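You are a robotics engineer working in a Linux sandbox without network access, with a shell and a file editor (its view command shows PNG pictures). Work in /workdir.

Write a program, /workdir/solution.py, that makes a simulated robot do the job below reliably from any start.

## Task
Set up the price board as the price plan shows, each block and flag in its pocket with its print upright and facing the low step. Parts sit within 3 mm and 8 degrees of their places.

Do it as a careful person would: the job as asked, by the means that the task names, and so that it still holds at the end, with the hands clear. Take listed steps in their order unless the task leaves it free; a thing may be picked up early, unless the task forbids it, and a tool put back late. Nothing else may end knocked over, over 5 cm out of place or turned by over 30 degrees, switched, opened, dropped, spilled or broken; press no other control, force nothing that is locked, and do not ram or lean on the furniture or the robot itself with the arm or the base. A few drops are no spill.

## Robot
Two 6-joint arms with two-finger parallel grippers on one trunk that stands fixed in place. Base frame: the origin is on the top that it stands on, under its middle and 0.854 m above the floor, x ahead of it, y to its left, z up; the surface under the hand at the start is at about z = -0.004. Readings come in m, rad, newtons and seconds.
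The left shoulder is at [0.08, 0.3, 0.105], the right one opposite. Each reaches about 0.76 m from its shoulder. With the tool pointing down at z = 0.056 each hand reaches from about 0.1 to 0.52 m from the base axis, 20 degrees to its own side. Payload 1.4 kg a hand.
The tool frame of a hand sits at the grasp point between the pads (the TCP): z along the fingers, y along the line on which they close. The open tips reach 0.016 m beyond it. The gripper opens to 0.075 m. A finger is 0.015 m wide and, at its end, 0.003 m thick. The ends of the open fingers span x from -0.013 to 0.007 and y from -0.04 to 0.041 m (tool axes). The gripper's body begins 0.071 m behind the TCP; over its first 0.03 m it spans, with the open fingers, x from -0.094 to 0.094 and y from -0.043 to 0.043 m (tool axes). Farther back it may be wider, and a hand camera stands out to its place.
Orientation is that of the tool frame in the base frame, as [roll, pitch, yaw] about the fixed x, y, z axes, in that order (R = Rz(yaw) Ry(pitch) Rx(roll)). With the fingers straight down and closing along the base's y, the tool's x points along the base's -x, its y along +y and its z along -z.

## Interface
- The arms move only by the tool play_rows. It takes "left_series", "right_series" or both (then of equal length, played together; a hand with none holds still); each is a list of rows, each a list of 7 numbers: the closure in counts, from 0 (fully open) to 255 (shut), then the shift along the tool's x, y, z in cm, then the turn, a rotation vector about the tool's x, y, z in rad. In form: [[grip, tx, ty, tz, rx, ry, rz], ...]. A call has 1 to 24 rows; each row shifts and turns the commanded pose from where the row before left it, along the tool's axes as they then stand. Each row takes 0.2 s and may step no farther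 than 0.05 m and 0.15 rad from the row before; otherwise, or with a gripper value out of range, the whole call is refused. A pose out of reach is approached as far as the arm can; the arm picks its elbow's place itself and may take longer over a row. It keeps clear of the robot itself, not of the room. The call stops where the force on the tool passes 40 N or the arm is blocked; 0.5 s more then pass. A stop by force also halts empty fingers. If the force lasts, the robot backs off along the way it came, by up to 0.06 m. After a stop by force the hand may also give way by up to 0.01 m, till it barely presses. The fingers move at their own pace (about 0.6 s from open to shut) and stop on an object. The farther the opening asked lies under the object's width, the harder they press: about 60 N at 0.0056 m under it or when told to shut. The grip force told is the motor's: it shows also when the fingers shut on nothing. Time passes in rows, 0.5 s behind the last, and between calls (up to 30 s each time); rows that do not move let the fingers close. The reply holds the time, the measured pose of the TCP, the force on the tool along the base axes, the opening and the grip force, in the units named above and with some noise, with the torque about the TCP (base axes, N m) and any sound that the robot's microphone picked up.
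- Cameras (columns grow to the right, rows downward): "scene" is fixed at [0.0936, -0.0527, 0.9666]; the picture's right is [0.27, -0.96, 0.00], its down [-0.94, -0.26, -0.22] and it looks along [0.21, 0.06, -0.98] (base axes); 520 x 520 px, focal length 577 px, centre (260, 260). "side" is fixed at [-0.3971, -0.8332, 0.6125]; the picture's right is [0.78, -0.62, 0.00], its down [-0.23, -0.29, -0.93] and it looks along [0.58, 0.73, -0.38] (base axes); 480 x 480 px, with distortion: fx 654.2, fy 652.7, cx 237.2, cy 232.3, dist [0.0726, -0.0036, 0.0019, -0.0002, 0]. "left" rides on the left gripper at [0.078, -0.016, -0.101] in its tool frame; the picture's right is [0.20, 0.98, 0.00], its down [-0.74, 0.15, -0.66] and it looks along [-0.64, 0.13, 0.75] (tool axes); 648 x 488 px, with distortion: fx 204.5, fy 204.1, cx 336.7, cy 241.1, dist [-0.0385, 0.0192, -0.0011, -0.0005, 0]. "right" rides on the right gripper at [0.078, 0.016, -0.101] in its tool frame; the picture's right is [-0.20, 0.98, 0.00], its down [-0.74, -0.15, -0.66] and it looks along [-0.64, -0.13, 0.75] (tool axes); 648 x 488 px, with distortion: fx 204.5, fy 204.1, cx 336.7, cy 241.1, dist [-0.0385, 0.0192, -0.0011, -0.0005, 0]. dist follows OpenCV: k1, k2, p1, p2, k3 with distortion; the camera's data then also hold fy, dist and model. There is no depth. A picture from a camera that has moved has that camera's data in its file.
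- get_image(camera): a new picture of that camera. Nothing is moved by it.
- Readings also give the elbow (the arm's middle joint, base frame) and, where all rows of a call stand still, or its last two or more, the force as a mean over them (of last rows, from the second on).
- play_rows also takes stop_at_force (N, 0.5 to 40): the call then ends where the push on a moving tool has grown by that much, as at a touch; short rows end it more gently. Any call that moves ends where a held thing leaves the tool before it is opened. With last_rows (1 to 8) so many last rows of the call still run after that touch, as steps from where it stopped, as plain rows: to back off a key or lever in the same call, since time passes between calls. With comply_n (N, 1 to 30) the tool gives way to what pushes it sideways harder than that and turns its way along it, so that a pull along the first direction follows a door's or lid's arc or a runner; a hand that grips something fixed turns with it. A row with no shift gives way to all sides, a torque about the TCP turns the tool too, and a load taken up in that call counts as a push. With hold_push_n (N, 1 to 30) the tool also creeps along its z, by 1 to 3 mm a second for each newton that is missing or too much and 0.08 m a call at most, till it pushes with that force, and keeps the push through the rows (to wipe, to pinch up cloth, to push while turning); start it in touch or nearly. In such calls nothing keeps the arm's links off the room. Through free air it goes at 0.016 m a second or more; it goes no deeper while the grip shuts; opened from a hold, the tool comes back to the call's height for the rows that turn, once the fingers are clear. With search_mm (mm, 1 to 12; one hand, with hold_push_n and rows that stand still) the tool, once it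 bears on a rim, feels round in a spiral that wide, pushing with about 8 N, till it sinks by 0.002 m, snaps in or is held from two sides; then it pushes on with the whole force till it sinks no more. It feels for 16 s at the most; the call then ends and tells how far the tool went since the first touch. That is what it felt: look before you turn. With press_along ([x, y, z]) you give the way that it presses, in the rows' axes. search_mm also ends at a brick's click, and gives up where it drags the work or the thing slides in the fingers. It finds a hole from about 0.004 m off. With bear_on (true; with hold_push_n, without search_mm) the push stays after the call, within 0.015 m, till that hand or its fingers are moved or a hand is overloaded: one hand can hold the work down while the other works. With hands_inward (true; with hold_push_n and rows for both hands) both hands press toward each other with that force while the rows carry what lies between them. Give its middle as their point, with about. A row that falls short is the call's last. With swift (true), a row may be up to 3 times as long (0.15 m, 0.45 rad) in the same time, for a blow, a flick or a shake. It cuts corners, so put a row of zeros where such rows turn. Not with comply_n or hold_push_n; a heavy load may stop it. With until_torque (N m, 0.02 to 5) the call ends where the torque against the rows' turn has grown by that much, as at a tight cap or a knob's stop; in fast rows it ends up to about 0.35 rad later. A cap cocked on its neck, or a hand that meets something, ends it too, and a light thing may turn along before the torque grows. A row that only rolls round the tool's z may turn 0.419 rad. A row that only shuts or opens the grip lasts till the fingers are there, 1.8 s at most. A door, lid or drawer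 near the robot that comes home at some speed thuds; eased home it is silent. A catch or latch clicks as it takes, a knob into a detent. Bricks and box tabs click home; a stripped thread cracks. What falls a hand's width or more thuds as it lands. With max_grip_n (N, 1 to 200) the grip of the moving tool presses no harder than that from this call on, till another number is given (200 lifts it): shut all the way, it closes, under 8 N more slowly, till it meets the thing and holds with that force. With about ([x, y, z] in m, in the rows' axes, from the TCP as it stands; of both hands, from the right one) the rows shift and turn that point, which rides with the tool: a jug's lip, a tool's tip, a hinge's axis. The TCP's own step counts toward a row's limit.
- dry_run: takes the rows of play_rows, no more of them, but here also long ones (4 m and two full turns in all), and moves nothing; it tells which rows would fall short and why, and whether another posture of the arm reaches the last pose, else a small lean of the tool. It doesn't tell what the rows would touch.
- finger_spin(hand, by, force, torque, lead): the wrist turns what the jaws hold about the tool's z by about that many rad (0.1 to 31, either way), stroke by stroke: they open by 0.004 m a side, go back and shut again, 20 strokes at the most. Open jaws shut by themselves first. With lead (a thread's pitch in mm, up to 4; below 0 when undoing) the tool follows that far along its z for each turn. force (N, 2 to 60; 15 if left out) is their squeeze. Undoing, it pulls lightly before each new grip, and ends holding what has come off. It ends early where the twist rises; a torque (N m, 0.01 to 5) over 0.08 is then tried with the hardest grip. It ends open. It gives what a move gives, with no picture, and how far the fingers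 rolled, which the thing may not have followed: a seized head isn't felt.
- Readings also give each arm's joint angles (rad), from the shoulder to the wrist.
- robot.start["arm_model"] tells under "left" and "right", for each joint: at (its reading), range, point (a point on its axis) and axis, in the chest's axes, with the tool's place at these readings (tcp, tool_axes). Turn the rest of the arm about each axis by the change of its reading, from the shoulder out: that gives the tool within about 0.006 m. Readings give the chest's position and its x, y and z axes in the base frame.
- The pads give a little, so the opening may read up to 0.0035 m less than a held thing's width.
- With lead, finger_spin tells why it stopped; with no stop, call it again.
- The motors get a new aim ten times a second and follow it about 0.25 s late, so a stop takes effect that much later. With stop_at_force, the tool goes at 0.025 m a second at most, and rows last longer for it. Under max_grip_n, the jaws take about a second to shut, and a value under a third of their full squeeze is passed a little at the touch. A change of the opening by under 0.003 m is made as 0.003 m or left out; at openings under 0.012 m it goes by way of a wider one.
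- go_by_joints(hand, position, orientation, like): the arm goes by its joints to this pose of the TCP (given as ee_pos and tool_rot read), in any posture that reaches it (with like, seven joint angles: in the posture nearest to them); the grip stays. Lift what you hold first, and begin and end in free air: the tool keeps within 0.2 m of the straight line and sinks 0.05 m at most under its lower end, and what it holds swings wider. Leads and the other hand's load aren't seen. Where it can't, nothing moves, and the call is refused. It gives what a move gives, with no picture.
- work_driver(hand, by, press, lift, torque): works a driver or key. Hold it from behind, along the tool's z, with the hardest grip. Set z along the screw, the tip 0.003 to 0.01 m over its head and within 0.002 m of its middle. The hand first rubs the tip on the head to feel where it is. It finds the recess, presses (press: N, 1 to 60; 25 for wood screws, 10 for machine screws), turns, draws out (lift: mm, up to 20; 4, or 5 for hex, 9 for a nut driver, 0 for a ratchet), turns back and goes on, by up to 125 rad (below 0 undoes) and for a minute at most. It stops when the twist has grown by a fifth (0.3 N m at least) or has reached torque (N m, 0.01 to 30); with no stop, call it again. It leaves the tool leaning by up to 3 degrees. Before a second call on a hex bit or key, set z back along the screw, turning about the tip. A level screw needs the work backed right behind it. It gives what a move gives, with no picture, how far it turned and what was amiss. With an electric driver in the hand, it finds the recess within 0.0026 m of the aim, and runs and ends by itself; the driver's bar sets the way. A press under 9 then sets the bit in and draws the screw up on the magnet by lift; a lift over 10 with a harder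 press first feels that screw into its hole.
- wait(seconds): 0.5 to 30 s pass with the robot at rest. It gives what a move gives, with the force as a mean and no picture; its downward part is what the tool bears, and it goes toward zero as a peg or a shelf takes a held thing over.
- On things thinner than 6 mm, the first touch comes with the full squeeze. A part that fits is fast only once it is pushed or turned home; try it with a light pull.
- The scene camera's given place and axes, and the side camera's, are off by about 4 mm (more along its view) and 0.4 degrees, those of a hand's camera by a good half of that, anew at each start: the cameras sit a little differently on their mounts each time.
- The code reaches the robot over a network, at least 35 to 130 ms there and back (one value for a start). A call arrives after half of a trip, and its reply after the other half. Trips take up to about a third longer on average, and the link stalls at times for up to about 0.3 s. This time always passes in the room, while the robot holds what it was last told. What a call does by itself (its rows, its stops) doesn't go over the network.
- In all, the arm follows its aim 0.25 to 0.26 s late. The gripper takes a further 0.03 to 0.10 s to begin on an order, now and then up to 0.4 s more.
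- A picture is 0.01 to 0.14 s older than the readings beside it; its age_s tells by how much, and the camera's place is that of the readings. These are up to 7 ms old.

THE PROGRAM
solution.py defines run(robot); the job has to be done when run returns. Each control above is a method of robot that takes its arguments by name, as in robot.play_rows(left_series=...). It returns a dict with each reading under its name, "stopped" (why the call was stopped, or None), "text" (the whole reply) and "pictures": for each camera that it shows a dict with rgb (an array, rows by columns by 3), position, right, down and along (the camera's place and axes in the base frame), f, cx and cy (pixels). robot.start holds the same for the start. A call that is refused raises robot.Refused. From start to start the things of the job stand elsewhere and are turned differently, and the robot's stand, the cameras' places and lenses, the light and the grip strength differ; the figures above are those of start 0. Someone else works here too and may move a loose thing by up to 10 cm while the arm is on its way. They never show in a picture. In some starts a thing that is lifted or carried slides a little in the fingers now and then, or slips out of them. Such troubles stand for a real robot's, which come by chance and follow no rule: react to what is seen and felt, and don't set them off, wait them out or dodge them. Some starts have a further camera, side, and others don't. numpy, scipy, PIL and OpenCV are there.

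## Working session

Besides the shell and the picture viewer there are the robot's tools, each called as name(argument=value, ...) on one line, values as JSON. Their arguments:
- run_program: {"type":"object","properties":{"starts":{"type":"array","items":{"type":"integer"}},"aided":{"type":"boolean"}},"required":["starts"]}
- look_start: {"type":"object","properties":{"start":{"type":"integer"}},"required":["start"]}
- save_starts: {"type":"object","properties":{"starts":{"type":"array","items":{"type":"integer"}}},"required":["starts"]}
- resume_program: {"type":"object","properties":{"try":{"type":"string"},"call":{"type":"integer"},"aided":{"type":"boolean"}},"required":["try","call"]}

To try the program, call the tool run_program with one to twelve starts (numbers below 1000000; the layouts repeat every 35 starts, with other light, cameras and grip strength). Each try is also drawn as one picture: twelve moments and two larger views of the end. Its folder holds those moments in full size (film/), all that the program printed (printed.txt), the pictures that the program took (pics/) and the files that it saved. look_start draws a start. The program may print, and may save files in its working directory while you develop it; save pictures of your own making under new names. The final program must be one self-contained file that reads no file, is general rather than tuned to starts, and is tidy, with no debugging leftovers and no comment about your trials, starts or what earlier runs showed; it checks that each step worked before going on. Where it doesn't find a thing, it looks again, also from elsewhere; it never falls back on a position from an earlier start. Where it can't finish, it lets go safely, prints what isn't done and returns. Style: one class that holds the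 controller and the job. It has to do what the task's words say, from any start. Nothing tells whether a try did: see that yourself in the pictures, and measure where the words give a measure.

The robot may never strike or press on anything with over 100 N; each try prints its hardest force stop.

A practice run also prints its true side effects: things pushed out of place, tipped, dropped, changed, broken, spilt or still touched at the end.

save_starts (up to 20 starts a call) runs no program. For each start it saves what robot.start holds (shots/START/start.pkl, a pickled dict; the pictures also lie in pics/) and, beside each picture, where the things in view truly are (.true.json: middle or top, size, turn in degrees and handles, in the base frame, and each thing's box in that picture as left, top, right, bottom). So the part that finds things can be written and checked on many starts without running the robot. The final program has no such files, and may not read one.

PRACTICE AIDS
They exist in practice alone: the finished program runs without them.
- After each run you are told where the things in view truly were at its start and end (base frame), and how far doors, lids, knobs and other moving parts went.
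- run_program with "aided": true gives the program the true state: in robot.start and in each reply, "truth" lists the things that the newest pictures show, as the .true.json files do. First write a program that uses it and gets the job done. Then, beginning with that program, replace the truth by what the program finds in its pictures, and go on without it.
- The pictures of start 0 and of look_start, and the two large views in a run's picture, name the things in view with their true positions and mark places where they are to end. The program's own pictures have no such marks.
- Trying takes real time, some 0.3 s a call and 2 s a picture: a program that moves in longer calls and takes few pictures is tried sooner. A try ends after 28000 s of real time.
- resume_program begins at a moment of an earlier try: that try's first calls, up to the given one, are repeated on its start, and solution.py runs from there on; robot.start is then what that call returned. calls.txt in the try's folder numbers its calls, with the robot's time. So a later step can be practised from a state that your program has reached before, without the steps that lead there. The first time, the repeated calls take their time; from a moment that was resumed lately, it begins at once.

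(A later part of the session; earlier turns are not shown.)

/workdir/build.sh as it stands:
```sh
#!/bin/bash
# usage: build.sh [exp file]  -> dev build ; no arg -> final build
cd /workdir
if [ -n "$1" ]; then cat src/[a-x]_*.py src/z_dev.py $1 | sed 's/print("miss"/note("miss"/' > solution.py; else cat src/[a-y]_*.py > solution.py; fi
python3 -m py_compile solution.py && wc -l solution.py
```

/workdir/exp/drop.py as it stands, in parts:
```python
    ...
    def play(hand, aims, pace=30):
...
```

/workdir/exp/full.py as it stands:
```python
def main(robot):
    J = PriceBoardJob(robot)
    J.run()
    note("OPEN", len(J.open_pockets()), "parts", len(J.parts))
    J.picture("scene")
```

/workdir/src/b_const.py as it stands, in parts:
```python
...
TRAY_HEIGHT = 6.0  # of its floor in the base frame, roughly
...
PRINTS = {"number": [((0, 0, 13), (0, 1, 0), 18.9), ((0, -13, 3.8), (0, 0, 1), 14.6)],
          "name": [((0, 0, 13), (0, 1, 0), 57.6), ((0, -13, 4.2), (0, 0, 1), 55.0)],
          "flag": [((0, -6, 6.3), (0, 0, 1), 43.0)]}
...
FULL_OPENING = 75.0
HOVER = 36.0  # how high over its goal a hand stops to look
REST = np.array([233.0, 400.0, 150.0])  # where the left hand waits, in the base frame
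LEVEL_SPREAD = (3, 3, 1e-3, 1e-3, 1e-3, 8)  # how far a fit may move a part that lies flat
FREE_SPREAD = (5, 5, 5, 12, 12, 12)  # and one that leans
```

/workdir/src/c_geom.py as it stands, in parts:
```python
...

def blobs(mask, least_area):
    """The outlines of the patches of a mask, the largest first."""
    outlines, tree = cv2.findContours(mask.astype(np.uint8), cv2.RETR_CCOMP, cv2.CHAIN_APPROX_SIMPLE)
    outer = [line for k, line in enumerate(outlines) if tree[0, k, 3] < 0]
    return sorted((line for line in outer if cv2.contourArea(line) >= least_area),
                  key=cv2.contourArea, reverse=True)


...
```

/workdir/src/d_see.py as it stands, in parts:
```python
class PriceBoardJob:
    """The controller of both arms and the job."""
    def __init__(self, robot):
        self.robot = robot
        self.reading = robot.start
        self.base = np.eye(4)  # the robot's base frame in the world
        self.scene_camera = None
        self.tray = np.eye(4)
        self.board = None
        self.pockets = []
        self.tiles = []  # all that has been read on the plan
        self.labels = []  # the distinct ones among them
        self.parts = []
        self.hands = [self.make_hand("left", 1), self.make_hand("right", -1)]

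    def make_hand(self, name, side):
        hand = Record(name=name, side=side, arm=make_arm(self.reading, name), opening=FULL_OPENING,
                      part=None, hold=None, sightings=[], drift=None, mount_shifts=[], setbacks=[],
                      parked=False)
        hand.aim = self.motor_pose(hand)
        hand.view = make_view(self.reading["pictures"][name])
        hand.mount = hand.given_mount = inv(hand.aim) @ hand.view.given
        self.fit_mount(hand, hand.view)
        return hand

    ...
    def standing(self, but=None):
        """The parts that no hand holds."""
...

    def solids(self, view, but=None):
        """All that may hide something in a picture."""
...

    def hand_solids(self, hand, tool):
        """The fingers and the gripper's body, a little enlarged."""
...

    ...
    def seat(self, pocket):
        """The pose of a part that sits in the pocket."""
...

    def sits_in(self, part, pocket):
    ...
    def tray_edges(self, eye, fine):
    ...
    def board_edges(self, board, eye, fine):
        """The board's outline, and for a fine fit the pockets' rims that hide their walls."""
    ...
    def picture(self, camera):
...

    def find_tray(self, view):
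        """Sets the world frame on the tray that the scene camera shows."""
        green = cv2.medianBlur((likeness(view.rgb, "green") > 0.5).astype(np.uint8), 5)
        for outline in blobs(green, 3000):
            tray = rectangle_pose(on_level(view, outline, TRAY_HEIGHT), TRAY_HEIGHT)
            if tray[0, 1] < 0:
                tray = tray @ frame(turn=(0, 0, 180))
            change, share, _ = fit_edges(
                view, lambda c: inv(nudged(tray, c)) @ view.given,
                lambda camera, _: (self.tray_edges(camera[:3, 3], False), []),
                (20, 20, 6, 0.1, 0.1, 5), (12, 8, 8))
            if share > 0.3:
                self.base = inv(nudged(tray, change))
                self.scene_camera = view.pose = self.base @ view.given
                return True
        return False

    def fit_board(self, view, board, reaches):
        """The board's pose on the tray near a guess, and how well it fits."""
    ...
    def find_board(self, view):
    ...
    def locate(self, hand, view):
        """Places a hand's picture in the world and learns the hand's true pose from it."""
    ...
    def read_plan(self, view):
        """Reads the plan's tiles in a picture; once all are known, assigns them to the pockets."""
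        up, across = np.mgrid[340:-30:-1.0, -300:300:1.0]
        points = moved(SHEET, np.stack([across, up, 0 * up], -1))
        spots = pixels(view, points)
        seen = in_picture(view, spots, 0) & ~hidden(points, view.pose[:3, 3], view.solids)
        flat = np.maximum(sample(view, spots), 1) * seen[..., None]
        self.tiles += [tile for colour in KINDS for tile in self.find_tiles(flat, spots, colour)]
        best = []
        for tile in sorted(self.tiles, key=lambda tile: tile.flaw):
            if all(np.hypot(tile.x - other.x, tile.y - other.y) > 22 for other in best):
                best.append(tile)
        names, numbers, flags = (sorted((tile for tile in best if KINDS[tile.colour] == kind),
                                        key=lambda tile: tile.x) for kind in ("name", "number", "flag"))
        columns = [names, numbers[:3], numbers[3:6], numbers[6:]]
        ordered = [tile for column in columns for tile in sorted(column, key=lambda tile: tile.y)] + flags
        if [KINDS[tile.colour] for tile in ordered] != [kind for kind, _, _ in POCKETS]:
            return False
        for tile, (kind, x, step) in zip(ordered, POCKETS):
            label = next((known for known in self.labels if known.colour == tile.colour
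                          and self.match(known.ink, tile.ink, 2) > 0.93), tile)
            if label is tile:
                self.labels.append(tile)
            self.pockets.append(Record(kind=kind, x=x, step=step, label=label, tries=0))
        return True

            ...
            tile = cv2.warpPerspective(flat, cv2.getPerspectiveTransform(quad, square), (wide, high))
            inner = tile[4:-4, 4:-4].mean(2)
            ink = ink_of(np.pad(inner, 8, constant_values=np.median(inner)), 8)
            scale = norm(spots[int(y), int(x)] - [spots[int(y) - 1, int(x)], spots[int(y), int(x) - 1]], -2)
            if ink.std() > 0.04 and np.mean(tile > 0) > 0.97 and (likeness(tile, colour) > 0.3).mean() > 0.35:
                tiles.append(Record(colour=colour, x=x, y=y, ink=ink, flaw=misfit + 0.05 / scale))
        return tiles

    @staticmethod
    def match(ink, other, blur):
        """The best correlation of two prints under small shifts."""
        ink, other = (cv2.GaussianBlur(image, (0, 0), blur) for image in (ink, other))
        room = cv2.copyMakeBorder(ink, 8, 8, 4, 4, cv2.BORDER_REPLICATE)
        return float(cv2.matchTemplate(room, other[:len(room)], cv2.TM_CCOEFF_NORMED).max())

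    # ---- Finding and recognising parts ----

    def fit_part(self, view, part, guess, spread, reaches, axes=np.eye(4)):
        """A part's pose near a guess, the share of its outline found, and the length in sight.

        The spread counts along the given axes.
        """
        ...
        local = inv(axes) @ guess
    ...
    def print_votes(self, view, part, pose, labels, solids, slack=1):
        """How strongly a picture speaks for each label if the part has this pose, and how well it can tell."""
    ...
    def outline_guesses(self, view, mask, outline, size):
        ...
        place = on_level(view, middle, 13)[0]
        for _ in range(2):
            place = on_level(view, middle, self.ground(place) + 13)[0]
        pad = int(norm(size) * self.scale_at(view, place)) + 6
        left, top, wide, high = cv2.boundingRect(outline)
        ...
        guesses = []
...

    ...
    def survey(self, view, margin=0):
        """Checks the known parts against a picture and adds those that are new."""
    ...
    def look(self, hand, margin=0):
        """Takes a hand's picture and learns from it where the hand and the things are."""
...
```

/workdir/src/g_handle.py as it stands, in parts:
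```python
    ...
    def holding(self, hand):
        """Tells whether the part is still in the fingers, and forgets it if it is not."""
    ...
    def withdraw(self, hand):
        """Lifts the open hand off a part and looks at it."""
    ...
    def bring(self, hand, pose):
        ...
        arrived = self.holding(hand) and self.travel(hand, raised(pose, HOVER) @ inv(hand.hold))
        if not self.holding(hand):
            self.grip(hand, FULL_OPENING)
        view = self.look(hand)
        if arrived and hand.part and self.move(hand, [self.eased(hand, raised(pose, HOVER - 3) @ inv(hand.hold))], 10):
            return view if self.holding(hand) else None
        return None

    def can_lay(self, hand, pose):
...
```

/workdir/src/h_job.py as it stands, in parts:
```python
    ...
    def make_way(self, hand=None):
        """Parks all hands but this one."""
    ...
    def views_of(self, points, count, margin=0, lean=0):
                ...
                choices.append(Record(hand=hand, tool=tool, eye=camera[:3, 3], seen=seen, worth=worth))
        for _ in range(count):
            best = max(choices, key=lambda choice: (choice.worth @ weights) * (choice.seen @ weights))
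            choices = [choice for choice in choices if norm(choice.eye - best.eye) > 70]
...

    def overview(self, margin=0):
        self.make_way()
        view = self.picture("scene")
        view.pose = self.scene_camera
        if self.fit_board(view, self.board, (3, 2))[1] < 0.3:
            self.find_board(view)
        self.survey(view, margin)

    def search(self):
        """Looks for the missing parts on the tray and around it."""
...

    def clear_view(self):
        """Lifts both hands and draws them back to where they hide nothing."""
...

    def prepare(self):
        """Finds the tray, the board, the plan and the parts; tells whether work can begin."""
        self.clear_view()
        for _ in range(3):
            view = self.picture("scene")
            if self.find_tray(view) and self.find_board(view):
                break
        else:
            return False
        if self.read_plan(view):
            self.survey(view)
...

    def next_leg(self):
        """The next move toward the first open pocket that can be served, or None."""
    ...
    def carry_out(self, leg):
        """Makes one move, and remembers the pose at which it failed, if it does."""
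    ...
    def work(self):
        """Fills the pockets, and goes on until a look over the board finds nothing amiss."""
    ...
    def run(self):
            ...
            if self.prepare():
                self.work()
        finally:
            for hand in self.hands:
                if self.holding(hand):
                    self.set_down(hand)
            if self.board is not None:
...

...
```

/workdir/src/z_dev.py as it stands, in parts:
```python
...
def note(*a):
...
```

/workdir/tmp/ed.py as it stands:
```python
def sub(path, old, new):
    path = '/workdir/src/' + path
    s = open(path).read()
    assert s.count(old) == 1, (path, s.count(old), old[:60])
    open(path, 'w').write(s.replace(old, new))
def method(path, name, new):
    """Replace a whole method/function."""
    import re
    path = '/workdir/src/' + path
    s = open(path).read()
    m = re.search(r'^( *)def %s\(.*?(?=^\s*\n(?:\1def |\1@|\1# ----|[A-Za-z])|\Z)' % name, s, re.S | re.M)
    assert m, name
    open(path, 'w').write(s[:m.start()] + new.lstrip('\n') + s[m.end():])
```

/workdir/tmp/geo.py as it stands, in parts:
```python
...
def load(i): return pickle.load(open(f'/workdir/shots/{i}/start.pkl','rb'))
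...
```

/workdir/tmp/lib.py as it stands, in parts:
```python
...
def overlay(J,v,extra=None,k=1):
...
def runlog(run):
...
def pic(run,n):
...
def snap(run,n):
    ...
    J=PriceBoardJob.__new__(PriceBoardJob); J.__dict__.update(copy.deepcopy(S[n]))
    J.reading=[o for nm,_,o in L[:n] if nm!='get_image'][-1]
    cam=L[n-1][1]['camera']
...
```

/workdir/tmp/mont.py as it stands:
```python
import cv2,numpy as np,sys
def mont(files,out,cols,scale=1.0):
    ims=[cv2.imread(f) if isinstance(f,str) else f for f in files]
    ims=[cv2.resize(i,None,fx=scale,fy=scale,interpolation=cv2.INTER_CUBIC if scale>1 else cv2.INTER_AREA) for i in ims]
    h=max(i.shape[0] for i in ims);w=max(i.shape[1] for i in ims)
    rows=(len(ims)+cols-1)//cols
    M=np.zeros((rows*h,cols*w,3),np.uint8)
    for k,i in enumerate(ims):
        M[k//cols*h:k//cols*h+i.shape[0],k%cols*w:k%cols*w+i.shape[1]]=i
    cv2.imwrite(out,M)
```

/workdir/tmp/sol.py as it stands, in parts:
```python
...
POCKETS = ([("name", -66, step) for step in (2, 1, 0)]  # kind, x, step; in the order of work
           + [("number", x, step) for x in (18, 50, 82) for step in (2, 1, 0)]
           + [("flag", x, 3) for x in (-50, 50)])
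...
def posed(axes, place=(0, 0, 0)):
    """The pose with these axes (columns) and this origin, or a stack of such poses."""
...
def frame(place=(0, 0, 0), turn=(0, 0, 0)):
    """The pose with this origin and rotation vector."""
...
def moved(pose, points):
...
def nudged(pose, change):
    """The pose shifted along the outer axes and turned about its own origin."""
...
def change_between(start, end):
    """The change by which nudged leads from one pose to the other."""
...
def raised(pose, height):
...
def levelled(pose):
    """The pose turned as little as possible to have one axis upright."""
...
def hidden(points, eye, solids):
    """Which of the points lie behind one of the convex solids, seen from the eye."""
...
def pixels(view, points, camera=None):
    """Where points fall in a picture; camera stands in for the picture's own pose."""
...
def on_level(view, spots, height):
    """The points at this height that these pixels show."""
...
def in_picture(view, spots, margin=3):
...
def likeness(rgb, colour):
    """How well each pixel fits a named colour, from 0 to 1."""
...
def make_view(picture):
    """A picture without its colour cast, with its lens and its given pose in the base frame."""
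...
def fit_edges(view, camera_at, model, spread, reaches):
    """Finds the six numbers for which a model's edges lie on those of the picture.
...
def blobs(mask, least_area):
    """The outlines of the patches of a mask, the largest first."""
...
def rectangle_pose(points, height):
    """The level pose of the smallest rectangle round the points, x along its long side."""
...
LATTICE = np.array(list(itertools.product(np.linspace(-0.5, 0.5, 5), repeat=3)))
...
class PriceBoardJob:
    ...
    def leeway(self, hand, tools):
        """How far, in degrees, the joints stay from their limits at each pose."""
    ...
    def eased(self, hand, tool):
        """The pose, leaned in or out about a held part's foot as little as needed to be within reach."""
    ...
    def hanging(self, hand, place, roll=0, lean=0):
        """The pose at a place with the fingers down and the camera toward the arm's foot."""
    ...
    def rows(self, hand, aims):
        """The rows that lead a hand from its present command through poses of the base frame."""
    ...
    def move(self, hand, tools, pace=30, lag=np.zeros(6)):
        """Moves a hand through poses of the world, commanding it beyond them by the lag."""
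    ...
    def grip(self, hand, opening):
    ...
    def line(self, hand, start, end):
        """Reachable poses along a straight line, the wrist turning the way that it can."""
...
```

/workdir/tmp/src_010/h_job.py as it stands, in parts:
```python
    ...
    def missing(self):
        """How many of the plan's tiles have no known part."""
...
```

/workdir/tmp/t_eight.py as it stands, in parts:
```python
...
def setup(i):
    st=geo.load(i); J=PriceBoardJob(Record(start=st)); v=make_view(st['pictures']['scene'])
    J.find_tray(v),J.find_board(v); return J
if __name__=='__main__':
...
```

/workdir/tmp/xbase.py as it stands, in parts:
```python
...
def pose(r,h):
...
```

```bash
cd /workdir/tmp && rm -rf ../runs/011*/pics && python3 - <<'E'
from ed import *
sub('g_handle.py','''        if not self.holding(hand):
            self.grip(hand, FULL_OPENING)
        view = self.look(hand)
        if arrived and hand.part and self.move(hand, [self.eased(hand, raised(pose, HOVER - 3) @ inv(hand.hold))], 10):
            return view if self.holding(hand) else None
        return None
''','''        view = self.look(hand) if self.holding(hand) else self.withdraw(hand)
        if not (arrived and hand.part):
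            return None
        self.move(hand, [self.eased(hand, raised(pose, HOVER - 3) @ inv(hand.hold))], 10)
        return view
''')
method('d_see.py','find_tray','''
    def find_tray(self, view, play=0.1):
        """Places a picture of the whole tray in the world; its camera may be off by play degrees."""
        green = cv2.medianBlur((likeness(view.rgb, "green") > 0.5).astype(np.uint8), 5)
        for outline in blobs(green, 3000):
            tray = rectangle_pose(on_level(view, outline, TRAY_HEIGHT), TRAY_HEIGHT)
            if tray[0, 1] < 0:
                tray = tray @ frame(turn=(0, 0, 180))
            change, share, _ = fit_edges(
                view, lambda c: inv(nudged(tray, c)) @ view.given,
                lambda camera, _: (self.tray_edges(camera[:3, 3], False), []),
                (20, 20, 6, play, play, 5), (12 + 8 * play, 12 + 2 * play, 8, 8))
            if share > 0.3:
                view.pose = inv(nudged(tray, change)) @ view.given
                return True
        return False
''')
sub('d_see.py','''        self.scene_camera = None
''','')
method('h_job.py','overview','''
    def overview(self, margin=0):
        """Surveys the scene camera's picture with both hands out of the way."""
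        self.make_way()
        view = self.picture("scene")
        if self.find_tray(view) and (self.fit_board(view, self.board, (3, 2))[1] > 0.3 or self.find_board(view)):
            self.survey(view, margin)
''')
method('h_job.py','clear_view','''
    def first_views(self):
        """Yields pictures of the table and their cameras' play: fixed ones first, then from a raised hand."""
        def go(hand, place):
            return self.play(hand, self.line(hand, hand.aim, self.hanging(hand, place * (1, hand.side, 1))))

        for hand in self.hands:
            self.play(hand, self.line(hand, hand.aim, raised(hand.aim, 30)))
            hand.parked = go(hand, REST)
        for camera in ("scene", "scene", "side"):
            if camera in self.robot.start["pictures"]:
                yield self.picture(camera), 0.1
        for hand in self.hands:
            go(hand, LOOKOUT)
            view = self.picture(hand.name)
            hand.parked = go(hand, REST)
            yield view, 4
''')
sub('h_job.py','''        self.clear_view()
        for _ in range(3):
            view = self.picture("scene")
            if self.find_tray(view) and self.find_board(view):
                break
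        else:
            return False
''','''        for view, play in self.first_views():
            if self.find_tray(view, play) and self.find_board(view):
                break
        else:
            return False
        axes = levelled(view.pose @ inv(view.given))[:3, :3]
        self.base = posed(axes, view.pose[:3, 3] - axes @ view.given[:3, 3])
''')
sub('b_const.py','''# where the left hand waits, in the base frame
''','''# where the left hand waits, in the base frame
LOOKOUT = np.array([400.0, 100.0, 250.0])  # and where it overlooks the table
''')
sub('h_job.py','''                self.work()
        finally:
''','''                self.work()
        except self.robot.Refused as refusal:
            print(f"The robot refused a call: {refusal}")
        finally:
''')
sub('h_job.py','''        for _ in range(count):
            best = max(''','''        while choices and count:
            count -= 1
            best = max(''')
E
cat > t_8.py <<'E'
from t_conf import *
for run in ['010_start33','010_start16','010_start19','010_start7']:
    st,L,S=runlog(run); R=[]
    for n in sorted(S)[-30:]:
        J,h=snap(run,n); seated=[(p,k) for p in J.standing() for k in J.pockets[9:12] if J.sits_in(p,k)]
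        if not seated: continue
        v=J.picture(h.name)
        if not J.locate(h,v): continue
        for p,k in seated:
            old=PRINTS['number']; PRINTS['number']=old[:1]
            a,b=(J.print_votes(v,p,J.seat(k)@frame(turn=(0,0,t)),[p.label],J.solids(v,but=p)) for t in (0,180)); PRINTS['number']=old
            if a[1]>0.3: R.append(a[0][0]-b[0][0])
    print(run,len(R),np.percentile(R,[0,10,25,50,100]))
E
python3 t_8.py
python3 - <<'E'
from lib import *
for i in range(40):
    st=geo.load(i)
    if 'side' not in st['pictures']: continue
    J=PriceBoardJob(Record(start=st)); v=make_view(st['pictures']['scene']); J.find_tray(v); B=v.pose@inv(v.given)
    s=make_view(st['pictures']['side']); a=J.find_tray(s); b=a and J.find_board(s)
    print(i,a,b,change_between(B,s.pose@inv(s.given)) if a else '', change_between(np.eye(4),J.board) if b else '')
E
```

```text
010_start33 52 [0.02 0.04 0.07 0.13 0.3 ]
010_start16 29 [0.04 0.05 0.07 0.1  0.28]
010_start19 31 [0.02 0.04 0.05 0.14 0.35]
010_start7 34 [0.02 0.08 0.09 0.13 0.25]
0 False False  
1 True False [ 13.71  19.29 -11.43  -0.08  -0.02   0.03] 
2 True False [ 5.71  5.72 -2.12  0.08  0.   -0.23] 
3 True False [ 5.93  2.41 -9.2  -0.07  0.04 -0.35] 
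4 True False [  7.72  -0.51 -10.04  -0.05  -0.02  -0.21] 
5 False False  
6 False False  
7 True False [-12.14  11.62  -8.06  -0.1   -0.06   0.07] 
8 True False [-10.27  14.    -4.55  -0.06  -0.04   0.34] 
9 False False  
10 True False [-4.56  4.63 -6.53 -0.11  0.    0.07] 
11 False False  
12 True False [-4.53  1.05 -2.75 -0.07 -0.01 -0.25] 
13 True True [-7.44  3.64 -6.23 -0.   -0.1  -0.08] [129.44 -64.26  -0.    -0.    -0.    -0.05]
14 False False  
15 True False [-19.72  -6.95  -7.89  -0.1    0.02   0.6 ] 
16 False False  
17 True False [ 16.04  -1.14 -14.44  -0.1    0.03   0.48] 
18 True False [ 5.53  3.3   3.77 -0.09 -0.1  -0.14] 
19 True False [ 0.14  4.03  1.5  -0.01 -0.02 -0.06] 
20 False False  
21 True False [15.91  7.97 -8.35 -0.08  0.01 -0.33] 
22 True False [-8.2   7.33 -5.49 -0.13 -0.07  0.56] 
23 False False  
24 True True [-10.79  -3.52  -1.99   0.15  -0.07  -0.12] [ 97.14 -66.06   0.     0.     0.    -0.06]
25 False False  
26 False False  
27 False False  
28 True False [-14.52  -0.31   4.37   0.05  -0.04   0.09] 
29 False False  
30 True False [35.94  9.33 -4.06 -0.07  0.01 -0.14] 
31 False False  
32 True True [-8.03  2.48 -0.83  0.04 -0.12 -0.72] [ 97.7  -67.15  -0.     0.    -0.    -0.1 ]
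33 False False  
34 False False  
35 False False  
36 True False [-15.28   2.3   -1.24   0.07   0.03   0.38] 
37 True False [-12.83  14.21   1.07   0.16  -0.03   0.21] 
38 True False [13.66 -4.27 -7.31  0.05 -0.01 -0.08] 
39 True False [ -4.83  -7.19 -10.11  -0.07   0.03   0.46] 
```

```bash
cd /workdir/tmp && python3 - <<'E'
from ed import *
sub('h_job.py','''        for camera in ("scene", "scene", "side"):
            if camera in self.robot.start["pictures"]:
                yield self.picture(camera), 0.1
''','''        for _ in range(2):
            yield self.picture("scene"), 0.1
''')
sub('h_job.py',"""Yields pictures of the table and their cameras' play: fixed ones first, then from a raised hand.""","""Yields pictures of the table with their cameras' play: from above, then from each raised hand.""")
E
sed -i 's/J.find_tray(v),J.find_board(v); return J/J.find_tray(v),J.find_board(v); J.base=v.pose@inv(v.given); return J/' t_eight.py; sed -i 's/^    J.find_tray(v),J.find_board(v)$/&; J.base=v.pose@inv(v.given)/' t_planner.py
cd .. && cat > exp/blind.py <<'E'
def main(robot):
    J = PriceBoardJob(robot)
    old = J.picture
    def picture(camera):
        v = old(camera)
        if camera == "scene": v.rgb = v.rgb * 0
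        return v
    J.picture = picture
    ok = J.prepare()
    v = old("scene"); J.find_tray(v)
    note("PREP", ok, change_between(v.pose @ inv(v.given), J.base), len(J.parts), change_between(np.eye(4), J.board) if ok else "")
    if ok:
        for _ in range(2):
            if J.missing(): J.search()
            J.carry_out(J.next_leg())
E
./build.sh exp/blind.py
```

```text
1605 solution.py
```

run_program(starts=[24,25], aided=true)

```text
start 24: the program ran to its end; ended at 19 s after 13 calls; force stops 0; side effects: none; picture: runs/012_start24/film.png
truly, at the start (base frame, m): strudel name block middle [0.468, -0.105, 0.022], turned -102.0 degrees; number block middle [0.335, 0.085, 0.022], turned -102.0 degrees; number block middle [0.393, 0.074, 0.022], turned -102.0 degrees; number block middle [0.519, 0.105, 0.022], turned -102.0 degrees; rolls name block middle [0.449, -0.198, 0.022], turned -102.0 degrees; number block middle [0.288, 0.152, 0.022], turned -102.0 degrees; number block middle [0.346, 0.14, 0.022], turned -102.0 degrees; number block middle [0.462, 0.117, 0.022], turned -102.0 degrees; bagels name block middle [0.487, -0.012, 0.022], turned -102.0 degrees; number block middle [0.45, 0.062, 0.022], turned -102.0 degrees; number block middle [0.277, 0.097, 0.022], turned -102.0 degrees; number block middle [0.404, 0.129, 0.022], turned -102.0 degrees; sale flag middle [0.398, -0.29, 0.028], turned -102.0 degrees; new flag middle [0.457, -0.302, 0.028], turned -102.0 degrees; shop scale tare button middle [0.454, 0.265, 0.063], slid to -0.0 (shut 0.0, open 0.002); price board middle [0.286, -0.175, 0.03], turned -102.0 degrees
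truly, at the end (base frame, m): strudel name block middle [0.468, -0.105, 0.022], turned -102.0 degrees; number block middle [0.335, 0.085, 0.022], turned -102.0 degrees; number block middle [0.393, 0.074, 0.022], turned -102.0 degrees; number block middle [0.519, 0.105, 0.022], turned -102.0 degrees; rolls name block middle [0.449, -0.198, 0.022], turned -102.0 degrees; number block middle [0.288, 0.152, 0.022], turned -102.0 degrees; number block middle [0.346, 0.14, 0.022], turned -102.0 degrees; number block middle [0.462, 0.117, 0.022], turned -102.0 degrees; bagels name block middle [0.487, -0.012, 0.022], turned -102.0 degrees; number block middle [0.45, 0.062, 0.022], turned -102.0 degrees; number block middle [0.277, 0.097, 0.022], turned -102.0 degrees; number block middle [0.404, 0.129, 0.022], turned -102.0 degrees; sale flag middle [0.398, -0.29, 0.028], turned -102.0 degrees; new flag middle [0.457, -0.302, 0.028], turned -102.0 degrees; rusk pouch middle [0.283, -0.389, 0.009], turned -104.0 degrees; rusk pouch middle [0.26, -0.501, 0.01], turned -99.0 degrees
truly, parts that move: shop scale tare button slides from 0 (shut) to 2 (open) mm: -0 at the start, -0 to -0 on the way, -0 at the end

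start 25: the program ran to its end; ended at 20 s after 13 calls; force stops 0; side effects: none; picture: runs/012_start25/film.png
truly, at the start (base frame, m): strudel name block middle [0.44, 0.08, 0.018], turned -76.0 degrees; number block middle [0.238, 0.196, 0.018], turned -76.0 degrees; number block middle [0.295, 0.209, 0.018], turned -76.0 degrees; number block middle [0.397, 0.292, 0.018], turned -76.0 degrees; rolls name block middle [0.462, -0.012, 0.018], turned -76.0 degrees; number block middle [0.167, 0.236, 0.018], turned -76.0 degrees; number block middle [0.225, 0.25, 0.018], turned -76.0 degrees; number block middle [0.339, 0.278, 0.018], turned -76.0 degrees; bagels name block middle [0.417, 0.172, 0.018], turned -76.0 degrees; number block middle [0.352, 0.223, 0.018], turned -76.0 degrees; number block middle [0.18, 0.182, 0.018], turned -76.0 degrees; number block middle [0.282, 0.264, 0.018], turned -76.0 degrees; sale flag middle [0.454, -0.117, 0.024], turned -76.0 degrees; new flag middle [0.513, -0.103, 0.024], turned -76.0 degrees; rusk pouch middle [0.392, -0.256, 0.005], turned -78.0 degrees; rusk pouch middle [0.419, -0.367, 0.005], turned -73.0 degrees
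truly, at the end (base frame, m): strudel name block middle [0.44, 0.08, 0.018], turned -76.0 degrees; number block middle [0.238, 0.196, 0.018], turned -76.0 degrees; number block middle [0.295, 0.209, 0.018], turned -76.0 degrees; number block middle [0.397, 0.292, 0.018], turned -76.0 degrees; rolls name block middle [0.462, -0.012, 0.018], turned -76.0 degrees; number block middle [0.167, 0.236, 0.018], turned -76.0 degrees; number block middle [0.225, 0.25, 0.018], turned -76.0 degrees; number block middle [0.339, 0.278, 0.018], turned -76.0 degrees; bagels name block middle [0.417, 0.172, 0.018], turned -76.0 degrees; number block middle [0.352, 0.223, 0.018], turned -76.0 degrees; number block middle [0.18, 0.182, 0.018], turned -76.0 degrees; number block middle [0.282, 0.264, 0.018], turned -76.0 degrees; sale flag middle [0.454, -0.117, 0.024], turned -76.0 degrees; new flag middle [0.513, -0.103, 0.024], turned -76.0 degrees; shop scale tare button middle [0.269, 0.409, 0.058], slid to -0.0 (shut 0.0, open 0.002); shop scale middle [0.394, 0.501, 0.204], turned -76.0 degrees
truly, parts that move: shop scale tare button slides from 0 (shut) to 2 (open) mm: -0 at the start, -0 to -0 on the way, -0 at the end
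```

```bash
cd /workdir && python3 tmp/rep.py 012
```

```text
012_start24 13 PREP False [3.3 379.8 5. 0.1 -0.1 -101.6] 0 13 END real 18 cpu 1 

012_start25 13 PREP False [21.1 347.9 6.8 0. -0. -76.6] 0 13 END real 19 cpu 1 
```

```bash
cd /workdir/tmp && cat > t_blind.py <<'E'
from lib import *
ims=[]
for run in sys.argv[1:]:
    st,L,S=runlog(run)
    for n,(nm,kw,o) in enumerate(L[:13],1):
        if nm=='get_image' and kw['camera']!='scene' and n not in S:
            J=PriceBoardJob(Record(start=st)); v=make_view(pic(run,n)); a=J.find_tray(v,4); b=a and J.find_board(v); print(run,n,a,b,change_between(np.eye(4),v.pose@inv(v.given)))
            ims.append(overlay(J,v,(J.tray_edges(v.pose[:3,3],False)+(J.board_edges(J.board,v.pose[:3,3],True) if b else []),[])))
mont(ims,'m0.png',2,1)
E
python3 t_blind.py 012_start24 012_start25
```

```text
012_start24 8 True False [  36.64 -379.88  -13.91   -2.21   -4.78  106.86]
012_start24 11 True False [ -12.54 -379.9    -3.82   -1.47    0.4   101.11]
012_start25 8 True False [  -9.35 -351.47   -0.25    1.04    1.85   79.78]
012_start25 11 True False [ -14.39 -389.67  -19.23    1.74   -2.25   75.81]
```

View /workdir/tmp/m0.png

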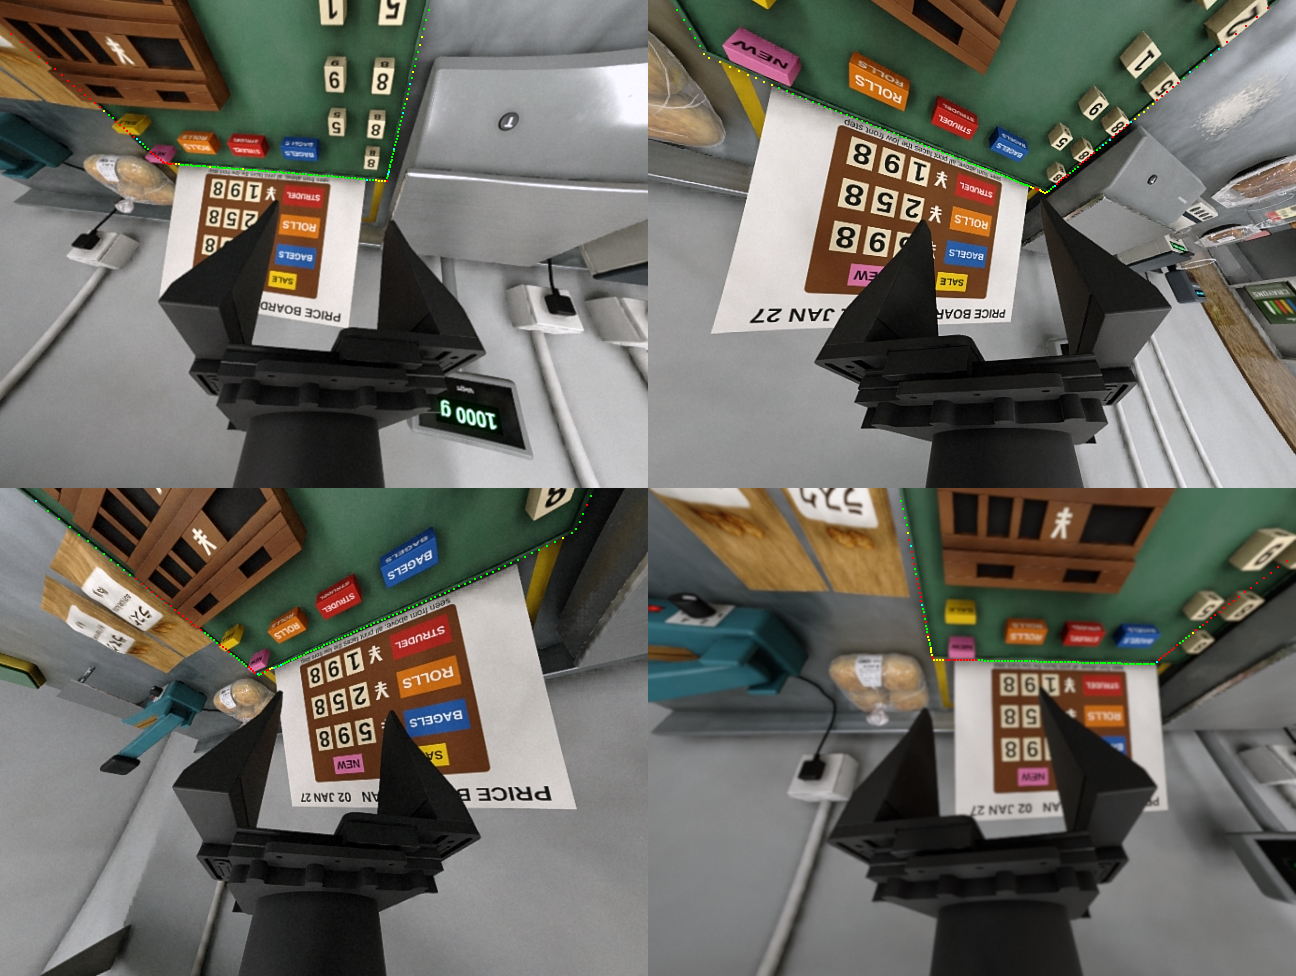

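```bash
cd /workdir/tmp && python3 - <<'E'
from t_eight import *
Js=[setup(i) for i in (0,1,3,7,14,19,24,25,33)]
J=PriceBoardJob(Record(start=geo.load(0)))
T=[np.array([e[0] for e in K.tray_edges(np.zeros(3),False)])[::4] for K in Js]
P=[moved(inv(K.base),t) for K,t in zip(Js,T)]; B=[moved(inv(K.base)@K.board,LATTICE[::5]*(212,176,0)+(0,0,30)) for K in Js]
res=[]
for x,y,z,roll in itertools.product(range(150,341,30),range(-60,181,40),(160,190,220,250),range(-90,91,15)):
    sc=[]
    for h in J.hands:
        t=J.hanging(h,np.array([x,y*h.side,z]),roll*h.side); cam=t@h.mount
        if J.leeway(h,t[None])[0]<1: sc+=[0,0]; continue
        if not hasattr(h,'own'): h.own=J.hand_solids(h,np.eye(4))
        own=[s@inv(t) for s in h.own]
        for Q in (np.array(P),np.array(B)):
            sc.append((in_picture(h.view,pixels(h.view,Q,cam),10)&~hidden(Q,cam[:3,3],own)).mean())
    res.append((sum(sc),x,y,z,roll,*sc))
print(np.array(sorted(res)[::-1][:12]))
E
```

```text
[[  3.89 180.   180.   250.   -30.     0.94   1.     0.95   1.  ]
 [  3.88 150.   180.   250.   -15.     0.94   0.98   0.95   1.  ]
 [  3.87 150.   180.   250.   -45.     0.94   1.     0.93   0.99]
 [  3.87 150.   180.   250.   -30.     0.95   0.99   0.93   1.  ]
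 [  3.84 210.   140.   250.   -30.     0.92   1.     0.93   1.  ]
 [  3.84 180.   180.   250.   -15.     0.93   0.97   0.93   1.  ]
 [  3.82 210.   180.   250.   -15.     0.91   0.99   0.93   1.  ]
 [  3.81 180.   140.   250.   -45.     0.92   1.     0.9    1.  ]
 [  3.8  150.   180.   250.     0.     0.94   0.93   0.94   1.  ]
 [  3.77 210.   180.   250.   -30.     0.9    0.98   0.89   1.  ]
 [  3.77 180.   140.   250.   -30.     0.9    0.96   0.91   1.  ]
 [  3.77 210.   100.   250.   -45.     0.91   0.99   0.88   0.99]]
```

```bash
cd /workdir/tmp && python3 - <<'E'
from ed import *
sub('b_const.py','LOOKOUT = np.array([400.0, 100.0, 250.0])','LOOKOUT = np.array([190.0, 175.0, 260.0])')
sub('h_job.py','''        def go(hand, place):
            return self.play(hand, self.line(hand, hand.aim, self.hanging(hand, place * (1, hand.side, 1))))
''','''        def go(hand, place, roll=0):
            end = self.hanging(hand, place * (1, hand.side, 1), roll * hand.side)
            return self.play(hand, self.line(hand, hand.aim, end))
''')
sub('h_job.py','go(hand, LOOKOUT)','go(hand, LOOKOUT, -30)')
E
cd .. && ./build.sh exp/blind.py
```

```text
1606 solution.py
```

run_program(starts=[24,25], aided=true)

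```text
start 24: the program ran to its end; ended at 174 s after 88 calls; force stops 0; side effects: none; picture: runs/013_start24/film.png
truly, at the start (base frame, m): strudel name block middle [0.468, -0.105, 0.022], turned -102.0 degrees; number block middle [0.335, 0.085, 0.022], turned -102.0 degrees; number block middle [0.393, 0.074, 0.022], turned -102.0 degrees; number block middle [0.519, 0.105, 0.022], turned -102.0 degrees; rolls name block middle [0.449, -0.198, 0.022], turned -102.0 degrees; number block middle [0.288, 0.152, 0.022], turned -102.0 degrees; number block middle [0.346, 0.14, 0.022], turned -102.0 degrees; number block middle [0.462, 0.117, 0.022], turned -102.0 degrees; bagels name block middle [0.487, -0.012, 0.022], turned -102.0 degrees; number block middle [0.45, 0.062, 0.022], turned -102.0 degrees; number block middle [0.277, 0.097, 0.022], turned -102.0 degrees; number block middle [0.404, 0.129, 0.022], turned -102.0 degrees; sale flag middle [0.398, -0.29, 0.028], turned -102.0 degrees; new flag middle [0.457, -0.302, 0.028], turned -102.0 degrees; shop scale tare button middle [0.454, 0.265, 0.063], slid to -0.0 (shut 0.0, open 0.002); price board middle [0.286, -0.175, 0.03], turned -102.0 degrees
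truly, at the end (base frame, m): strudel name block middle [0.468, -0.105, 0.022], turned -102.0 degrees; number block middle [0.335, 0.085, 0.022], turned -102.0 degrees; number block middle [0.393, 0.074, 0.022], turned -102.0 degrees; number block middle [0.519, 0.105, 0.022], turned -102.0 degrees; rolls name block middle [0.449, -0.198, 0.022], turned -102.0 degrees; number block middle [0.288, 0.152, 0.022], turned -102.0 degrees; number block middle [0.346, 0.14, 0.022], turned -102.0 degrees; number block middle [0.462, 0.117, 0.022], turned -102.0 degrees; bagels name block middle [0.331, -0.118, 0.048], turned -102.0 degrees; number block middle [0.45, 0.062, 0.022], turned -102.0 degrees; number block middle [0.277, 0.097, 0.022], turned -102.0 degrees; number block middle [0.404, 0.129, 0.022], turned -102.0 degrees; sale flag middle [0.398, -0.29, 0.028], turned -102.0 degrees; new flag middle [0.457, -0.302, 0.028], turned -102.0 degrees; price board middle [0.286, -0.175, 0.03], turned -102.0 degrees; price block tray middle [0.37, -0.085, 0.006], turned -102.0 degrees
truly, parts that move: shop scale tare button slides from 0 (shut) to 2 (open) mm: -0 at the start, -0 to -0 on the way, -0 at the end

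start 25: the program ran to its end; ended at 142 s after 85 calls; force stops 0; side effects: none; picture: runs/013_start25/film.png
truly, at the start (base frame, m): strudel name block middle [0.44, 0.08, 0.018], turned -76.0 degrees; number block middle [0.238, 0.196, 0.018], turned -76.0 degrees; number block middle [0.295, 0.209, 0.018], turned -76.0 degrees; number block middle [0.397, 0.292, 0.018], turned -76.0 degrees; rolls name block middle [0.462, -0.012, 0.018], turned -76.0 degrees; number block middle [0.167, 0.236, 0.018], turned -76.0 degrees; number block middle [0.225, 0.25, 0.018], turned -76.0 degrees; number block middle [0.339, 0.278, 0.018], turned -76.0 degrees; bagels name block middle [0.417, 0.172, 0.018], turned -76.0 degrees; number block middle [0.352, 0.223, 0.018], turned -76.0 degrees; number block middle [0.18, 0.182, 0.018], turned -76.0 degrees; number block middle [0.282, 0.264, 0.018], turned -76.0 degrees; sale flag middle [0.454, -0.117, 0.024], turned -76.0 degrees; new flag middle [0.513, -0.103, 0.024], turned -76.0 degrees; rusk pouch middle [0.392, -0.256, 0.005], turned -78.0 degrees; rusk pouch middle [0.419, -0.367, 0.005], turned -73.0 degrees
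truly, at the end (base frame, m): strudel name block middle [0.44, 0.08, 0.018], turned -76.0 degrees; number block middle [0.238, 0.196, 0.018], turned -76.0 degrees; number block middle [0.295, 0.209, 0.018], turned -76.0 degrees; number block middle [0.397, 0.292, 0.018], turned -76.0 degrees; rolls name block middle [0.274, -0.001, 0.036], turned -76.0 degrees; number block middle [0.167, 0.236, 0.018], turned -76.0 degrees; number block middle [0.225, 0.25, 0.018], turned -76.0 degrees; number block middle [0.339, 0.278, 0.018], turned -76.0 degrees; bagels name block middle [0.321, 0.011, 0.044], turned -76.0 degrees; number block middle [0.352, 0.223, 0.018], turned -76.0 degrees; number block middle [0.18, 0.182, 0.018], turned -76.0 degrees; number block middle [0.282, 0.264, 0.018], turned -76.0 degrees; sale flag middle [0.454, -0.117, 0.024], turned -76.0 degrees; new flag middle [0.513, -0.103, 0.024], turned -76.0 degrees; shop scale tare button middle [0.269, 0.409, 0.058], slid to -0.0 (shut 0.0, open 0.002); price board middle [0.305, -0.061, 0.026], turned -76.0 degrees
truly, parts that move: shop scale tare button slides from 0 (shut) to 2 (open) mm: -0 at the start, -0 to -0 on the way, -0 at the end
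```

```bash
cd /workdir && python3 tmp/rep.py 013; cd tmp; python3 t_blind.py 013_start24 013_start25
```

```text
013_start24 PF0 PF0 PF0 PF0 PF0 PT11 +B +8 +2 +5 +8 +8 +1 +9 +5 +9 27 PREP True [-16.5 2.5 -1.5 0.1 -0. -1. ] 10 [104.7 -63.1 -0. 0. -0. 0.1] 27 SEARCH 27 OVERVIEW 30 OVERVIEW NEW33 S [0,102,13,0,0,1] NEW36 R [95,102,13,0,0,0] NEW49 s [195,69,19,0,0,0] NEW49 n [195,129,19,0,0,0] | 53:B Lv15 dn | 70:B Rv0 m-1 ok 88 END real 193 cpu 20 

013_start25 PF0 PF0 PF0 PF0 PF0 PT10 +B +S +5 +8 +9 +8 +8 +1 +9 +5 25 PREP True [3.2 9. 3.7 0. 0. 2.9] 10 [106. -63.7 0. -0. 0. 0.1] 25 SEARCH 25 OVERVIEW 28 OVERVIEW NEW31 s [215,90,6,86,-32,-32] NEW31 2 [-215,-129,13,0,0,0] forget34 s NEW34 R [96,100,13,0,0,0] NEW34 s [195,69,19,0,0,1] NEW34 n [195,128,19,0,0,2] | 36:B Lv5 m-2 ok | 64:R Rv5 m1 ok 85 END real 163 cpu 16 

013_start24 8 True False [  18.45 -374.55   14.54   -5.15    0.23  106.87]
013_start24 11 True True [ -12.59 -375.93  -12.21   -0.9    -0.57  100.89]
013_start25 8 True True [ -26.12 -343.05   -5.07    0.39    1.59   79.41]
```

```bash
cd /workdir/tmp && cat > t_merge.py <<'E'
from lib import *
def tiles_of(J):
    best=[]
    for tile in sorted(J.tiles,key=lambda t:t.flaw):
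        if all(np.hypot(tile.x-o.x,tile.y-o.y)>22 for o in best): best.append(tile)
    N=sorted((t for t in best if t.colour=='cream'),key=lambda t:t.x)
    return [t for c in (N[:3],N[3:6],N[6:]) for t in sorted(c,key=lambda t:t.y)]
sets={}
for i in range(40):
    st=geo.load(i); J=PriceBoardJob(Record(start=st)); v=make_view(st['pictures']['scene']); J.find_tray(v)
    if J.read_plan(v): sets[i]=tiles_of(J)
for run in ('013_start24','013_start25','009_start4','009_start22'):
    S=runlog(run)[2]; sets[run]=tiles_of(Record(**S[max(S)]))
pickle.dump(sets,open('tiles.pkl','wb'))
names='521959888'; rows=[]
for k,T in sets.items():
    M={(a,b):PriceBoardJob.match(T[a].ink,T[b].ink,2) for a in range(9) for b in range(a+1,9)}
    same=min((m,names[a]) for (a,b),m in M.items() if names[a]==names[b]); diff=max((m,names[a]+names[b]) for (a,b),m in M.items() if names[a]!=names[b])
    if isinstance(k,str) or same[0]<0.96 or diff[0]>0.89: print(k,'%.3f %s'%same,'%.3f %s'%diff); rows.append(np.hstack([t.ink for t in T]))
cv2.imwrite('m0.png',cv2.resize(np.clip(128+150*np.vstack(rows[-8:]),0,255).astype(np.uint8),None,fx=1.5,fy=1.5))
E
python3 t_merge.py
```

```text
013_start24 0.907 8 0.773 98
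013_start25 0.977 8 0.785 98
009_start4 0.984 5 0.786 98
009_start22 0.978 8 0.780 98
```

View /workdir/tmp/m0.png

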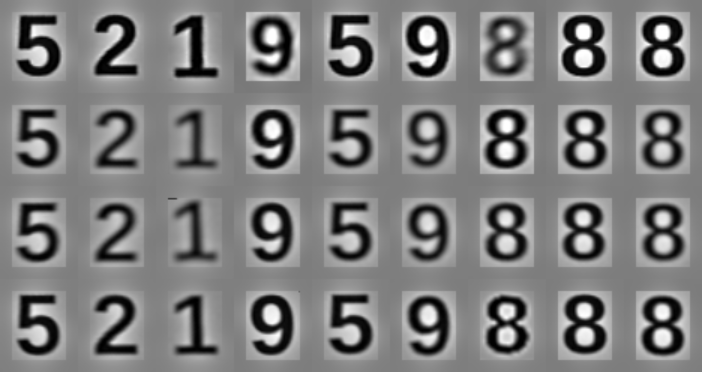

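```bash
cd /workdir/tmp && python3 - <<'E'
from ed import *
sub('d_see.py','''        for tile, (kind, x, step) in zip(ordered, POCKETS):
            label = next((known for known in self.labels if known.colour == tile.colour
                          and self.match(known.ink, tile.ink, 2) > 0.93), tile)
            if label is tile:
                self.labels.append(tile)
            self.pockets.append(Record(kind=kind, x=x, step=step, label=label, tries=0))
''','''        for tile in best:
            tile.label = next((known for known in self.labels if known.colour == tile.colour
                               and print_likeness(known.ink, tile.ink) > 0.87), tile)
            if tile.label is tile:
                self.labels.append(tile)
        self.pockets = [Record(kind=kind, x=x, step=step, label=tile.label, tries=0)
                        for tile, (kind, x, step) in zip(ordered, POCKETS)]
''')
s=open('/workdir/src/d_see.py').read(); a=s.index('    @staticmethod\n    def match'); b=s.index('    # ---- Finding and recognising')
open('/workdir/src/d_see.py','w').write(s[:a]+s[b:])
sub('c_geom.py','''def blobs(''','''def print_likeness(ink, other):
    """The best correlation of two prints under small shifts."""
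    ink, other = (cv2.GaussianBlur(image, (0, 0), 2) for image in (ink, other))
    room = cv2.copyMakeBorder(ink, 8, 8, 4, 4, cv2.BORDER_REPLICATE)
    return float(cv2.matchTemplate(room, other, cv2.TM_CCOEFF_NORMED).max())


def blobs(''')
E
python3 t_scene.py 0 1; cd .. && rm -rf runs/00[3-8]* && ./build.sh exp/full.py
```

```text
0 yyy [105.38 -65.94   0.04] 10 258889195BSRsn maxrot 0.7 minshare 0.92 cert 0.039 3.1s
1 yyy [104.88 -67.01  -0.05] 10 258889195BSRsn maxrot 0.8 minshare 0.99 cert 0.039 3.6s
1597 solution.py
```

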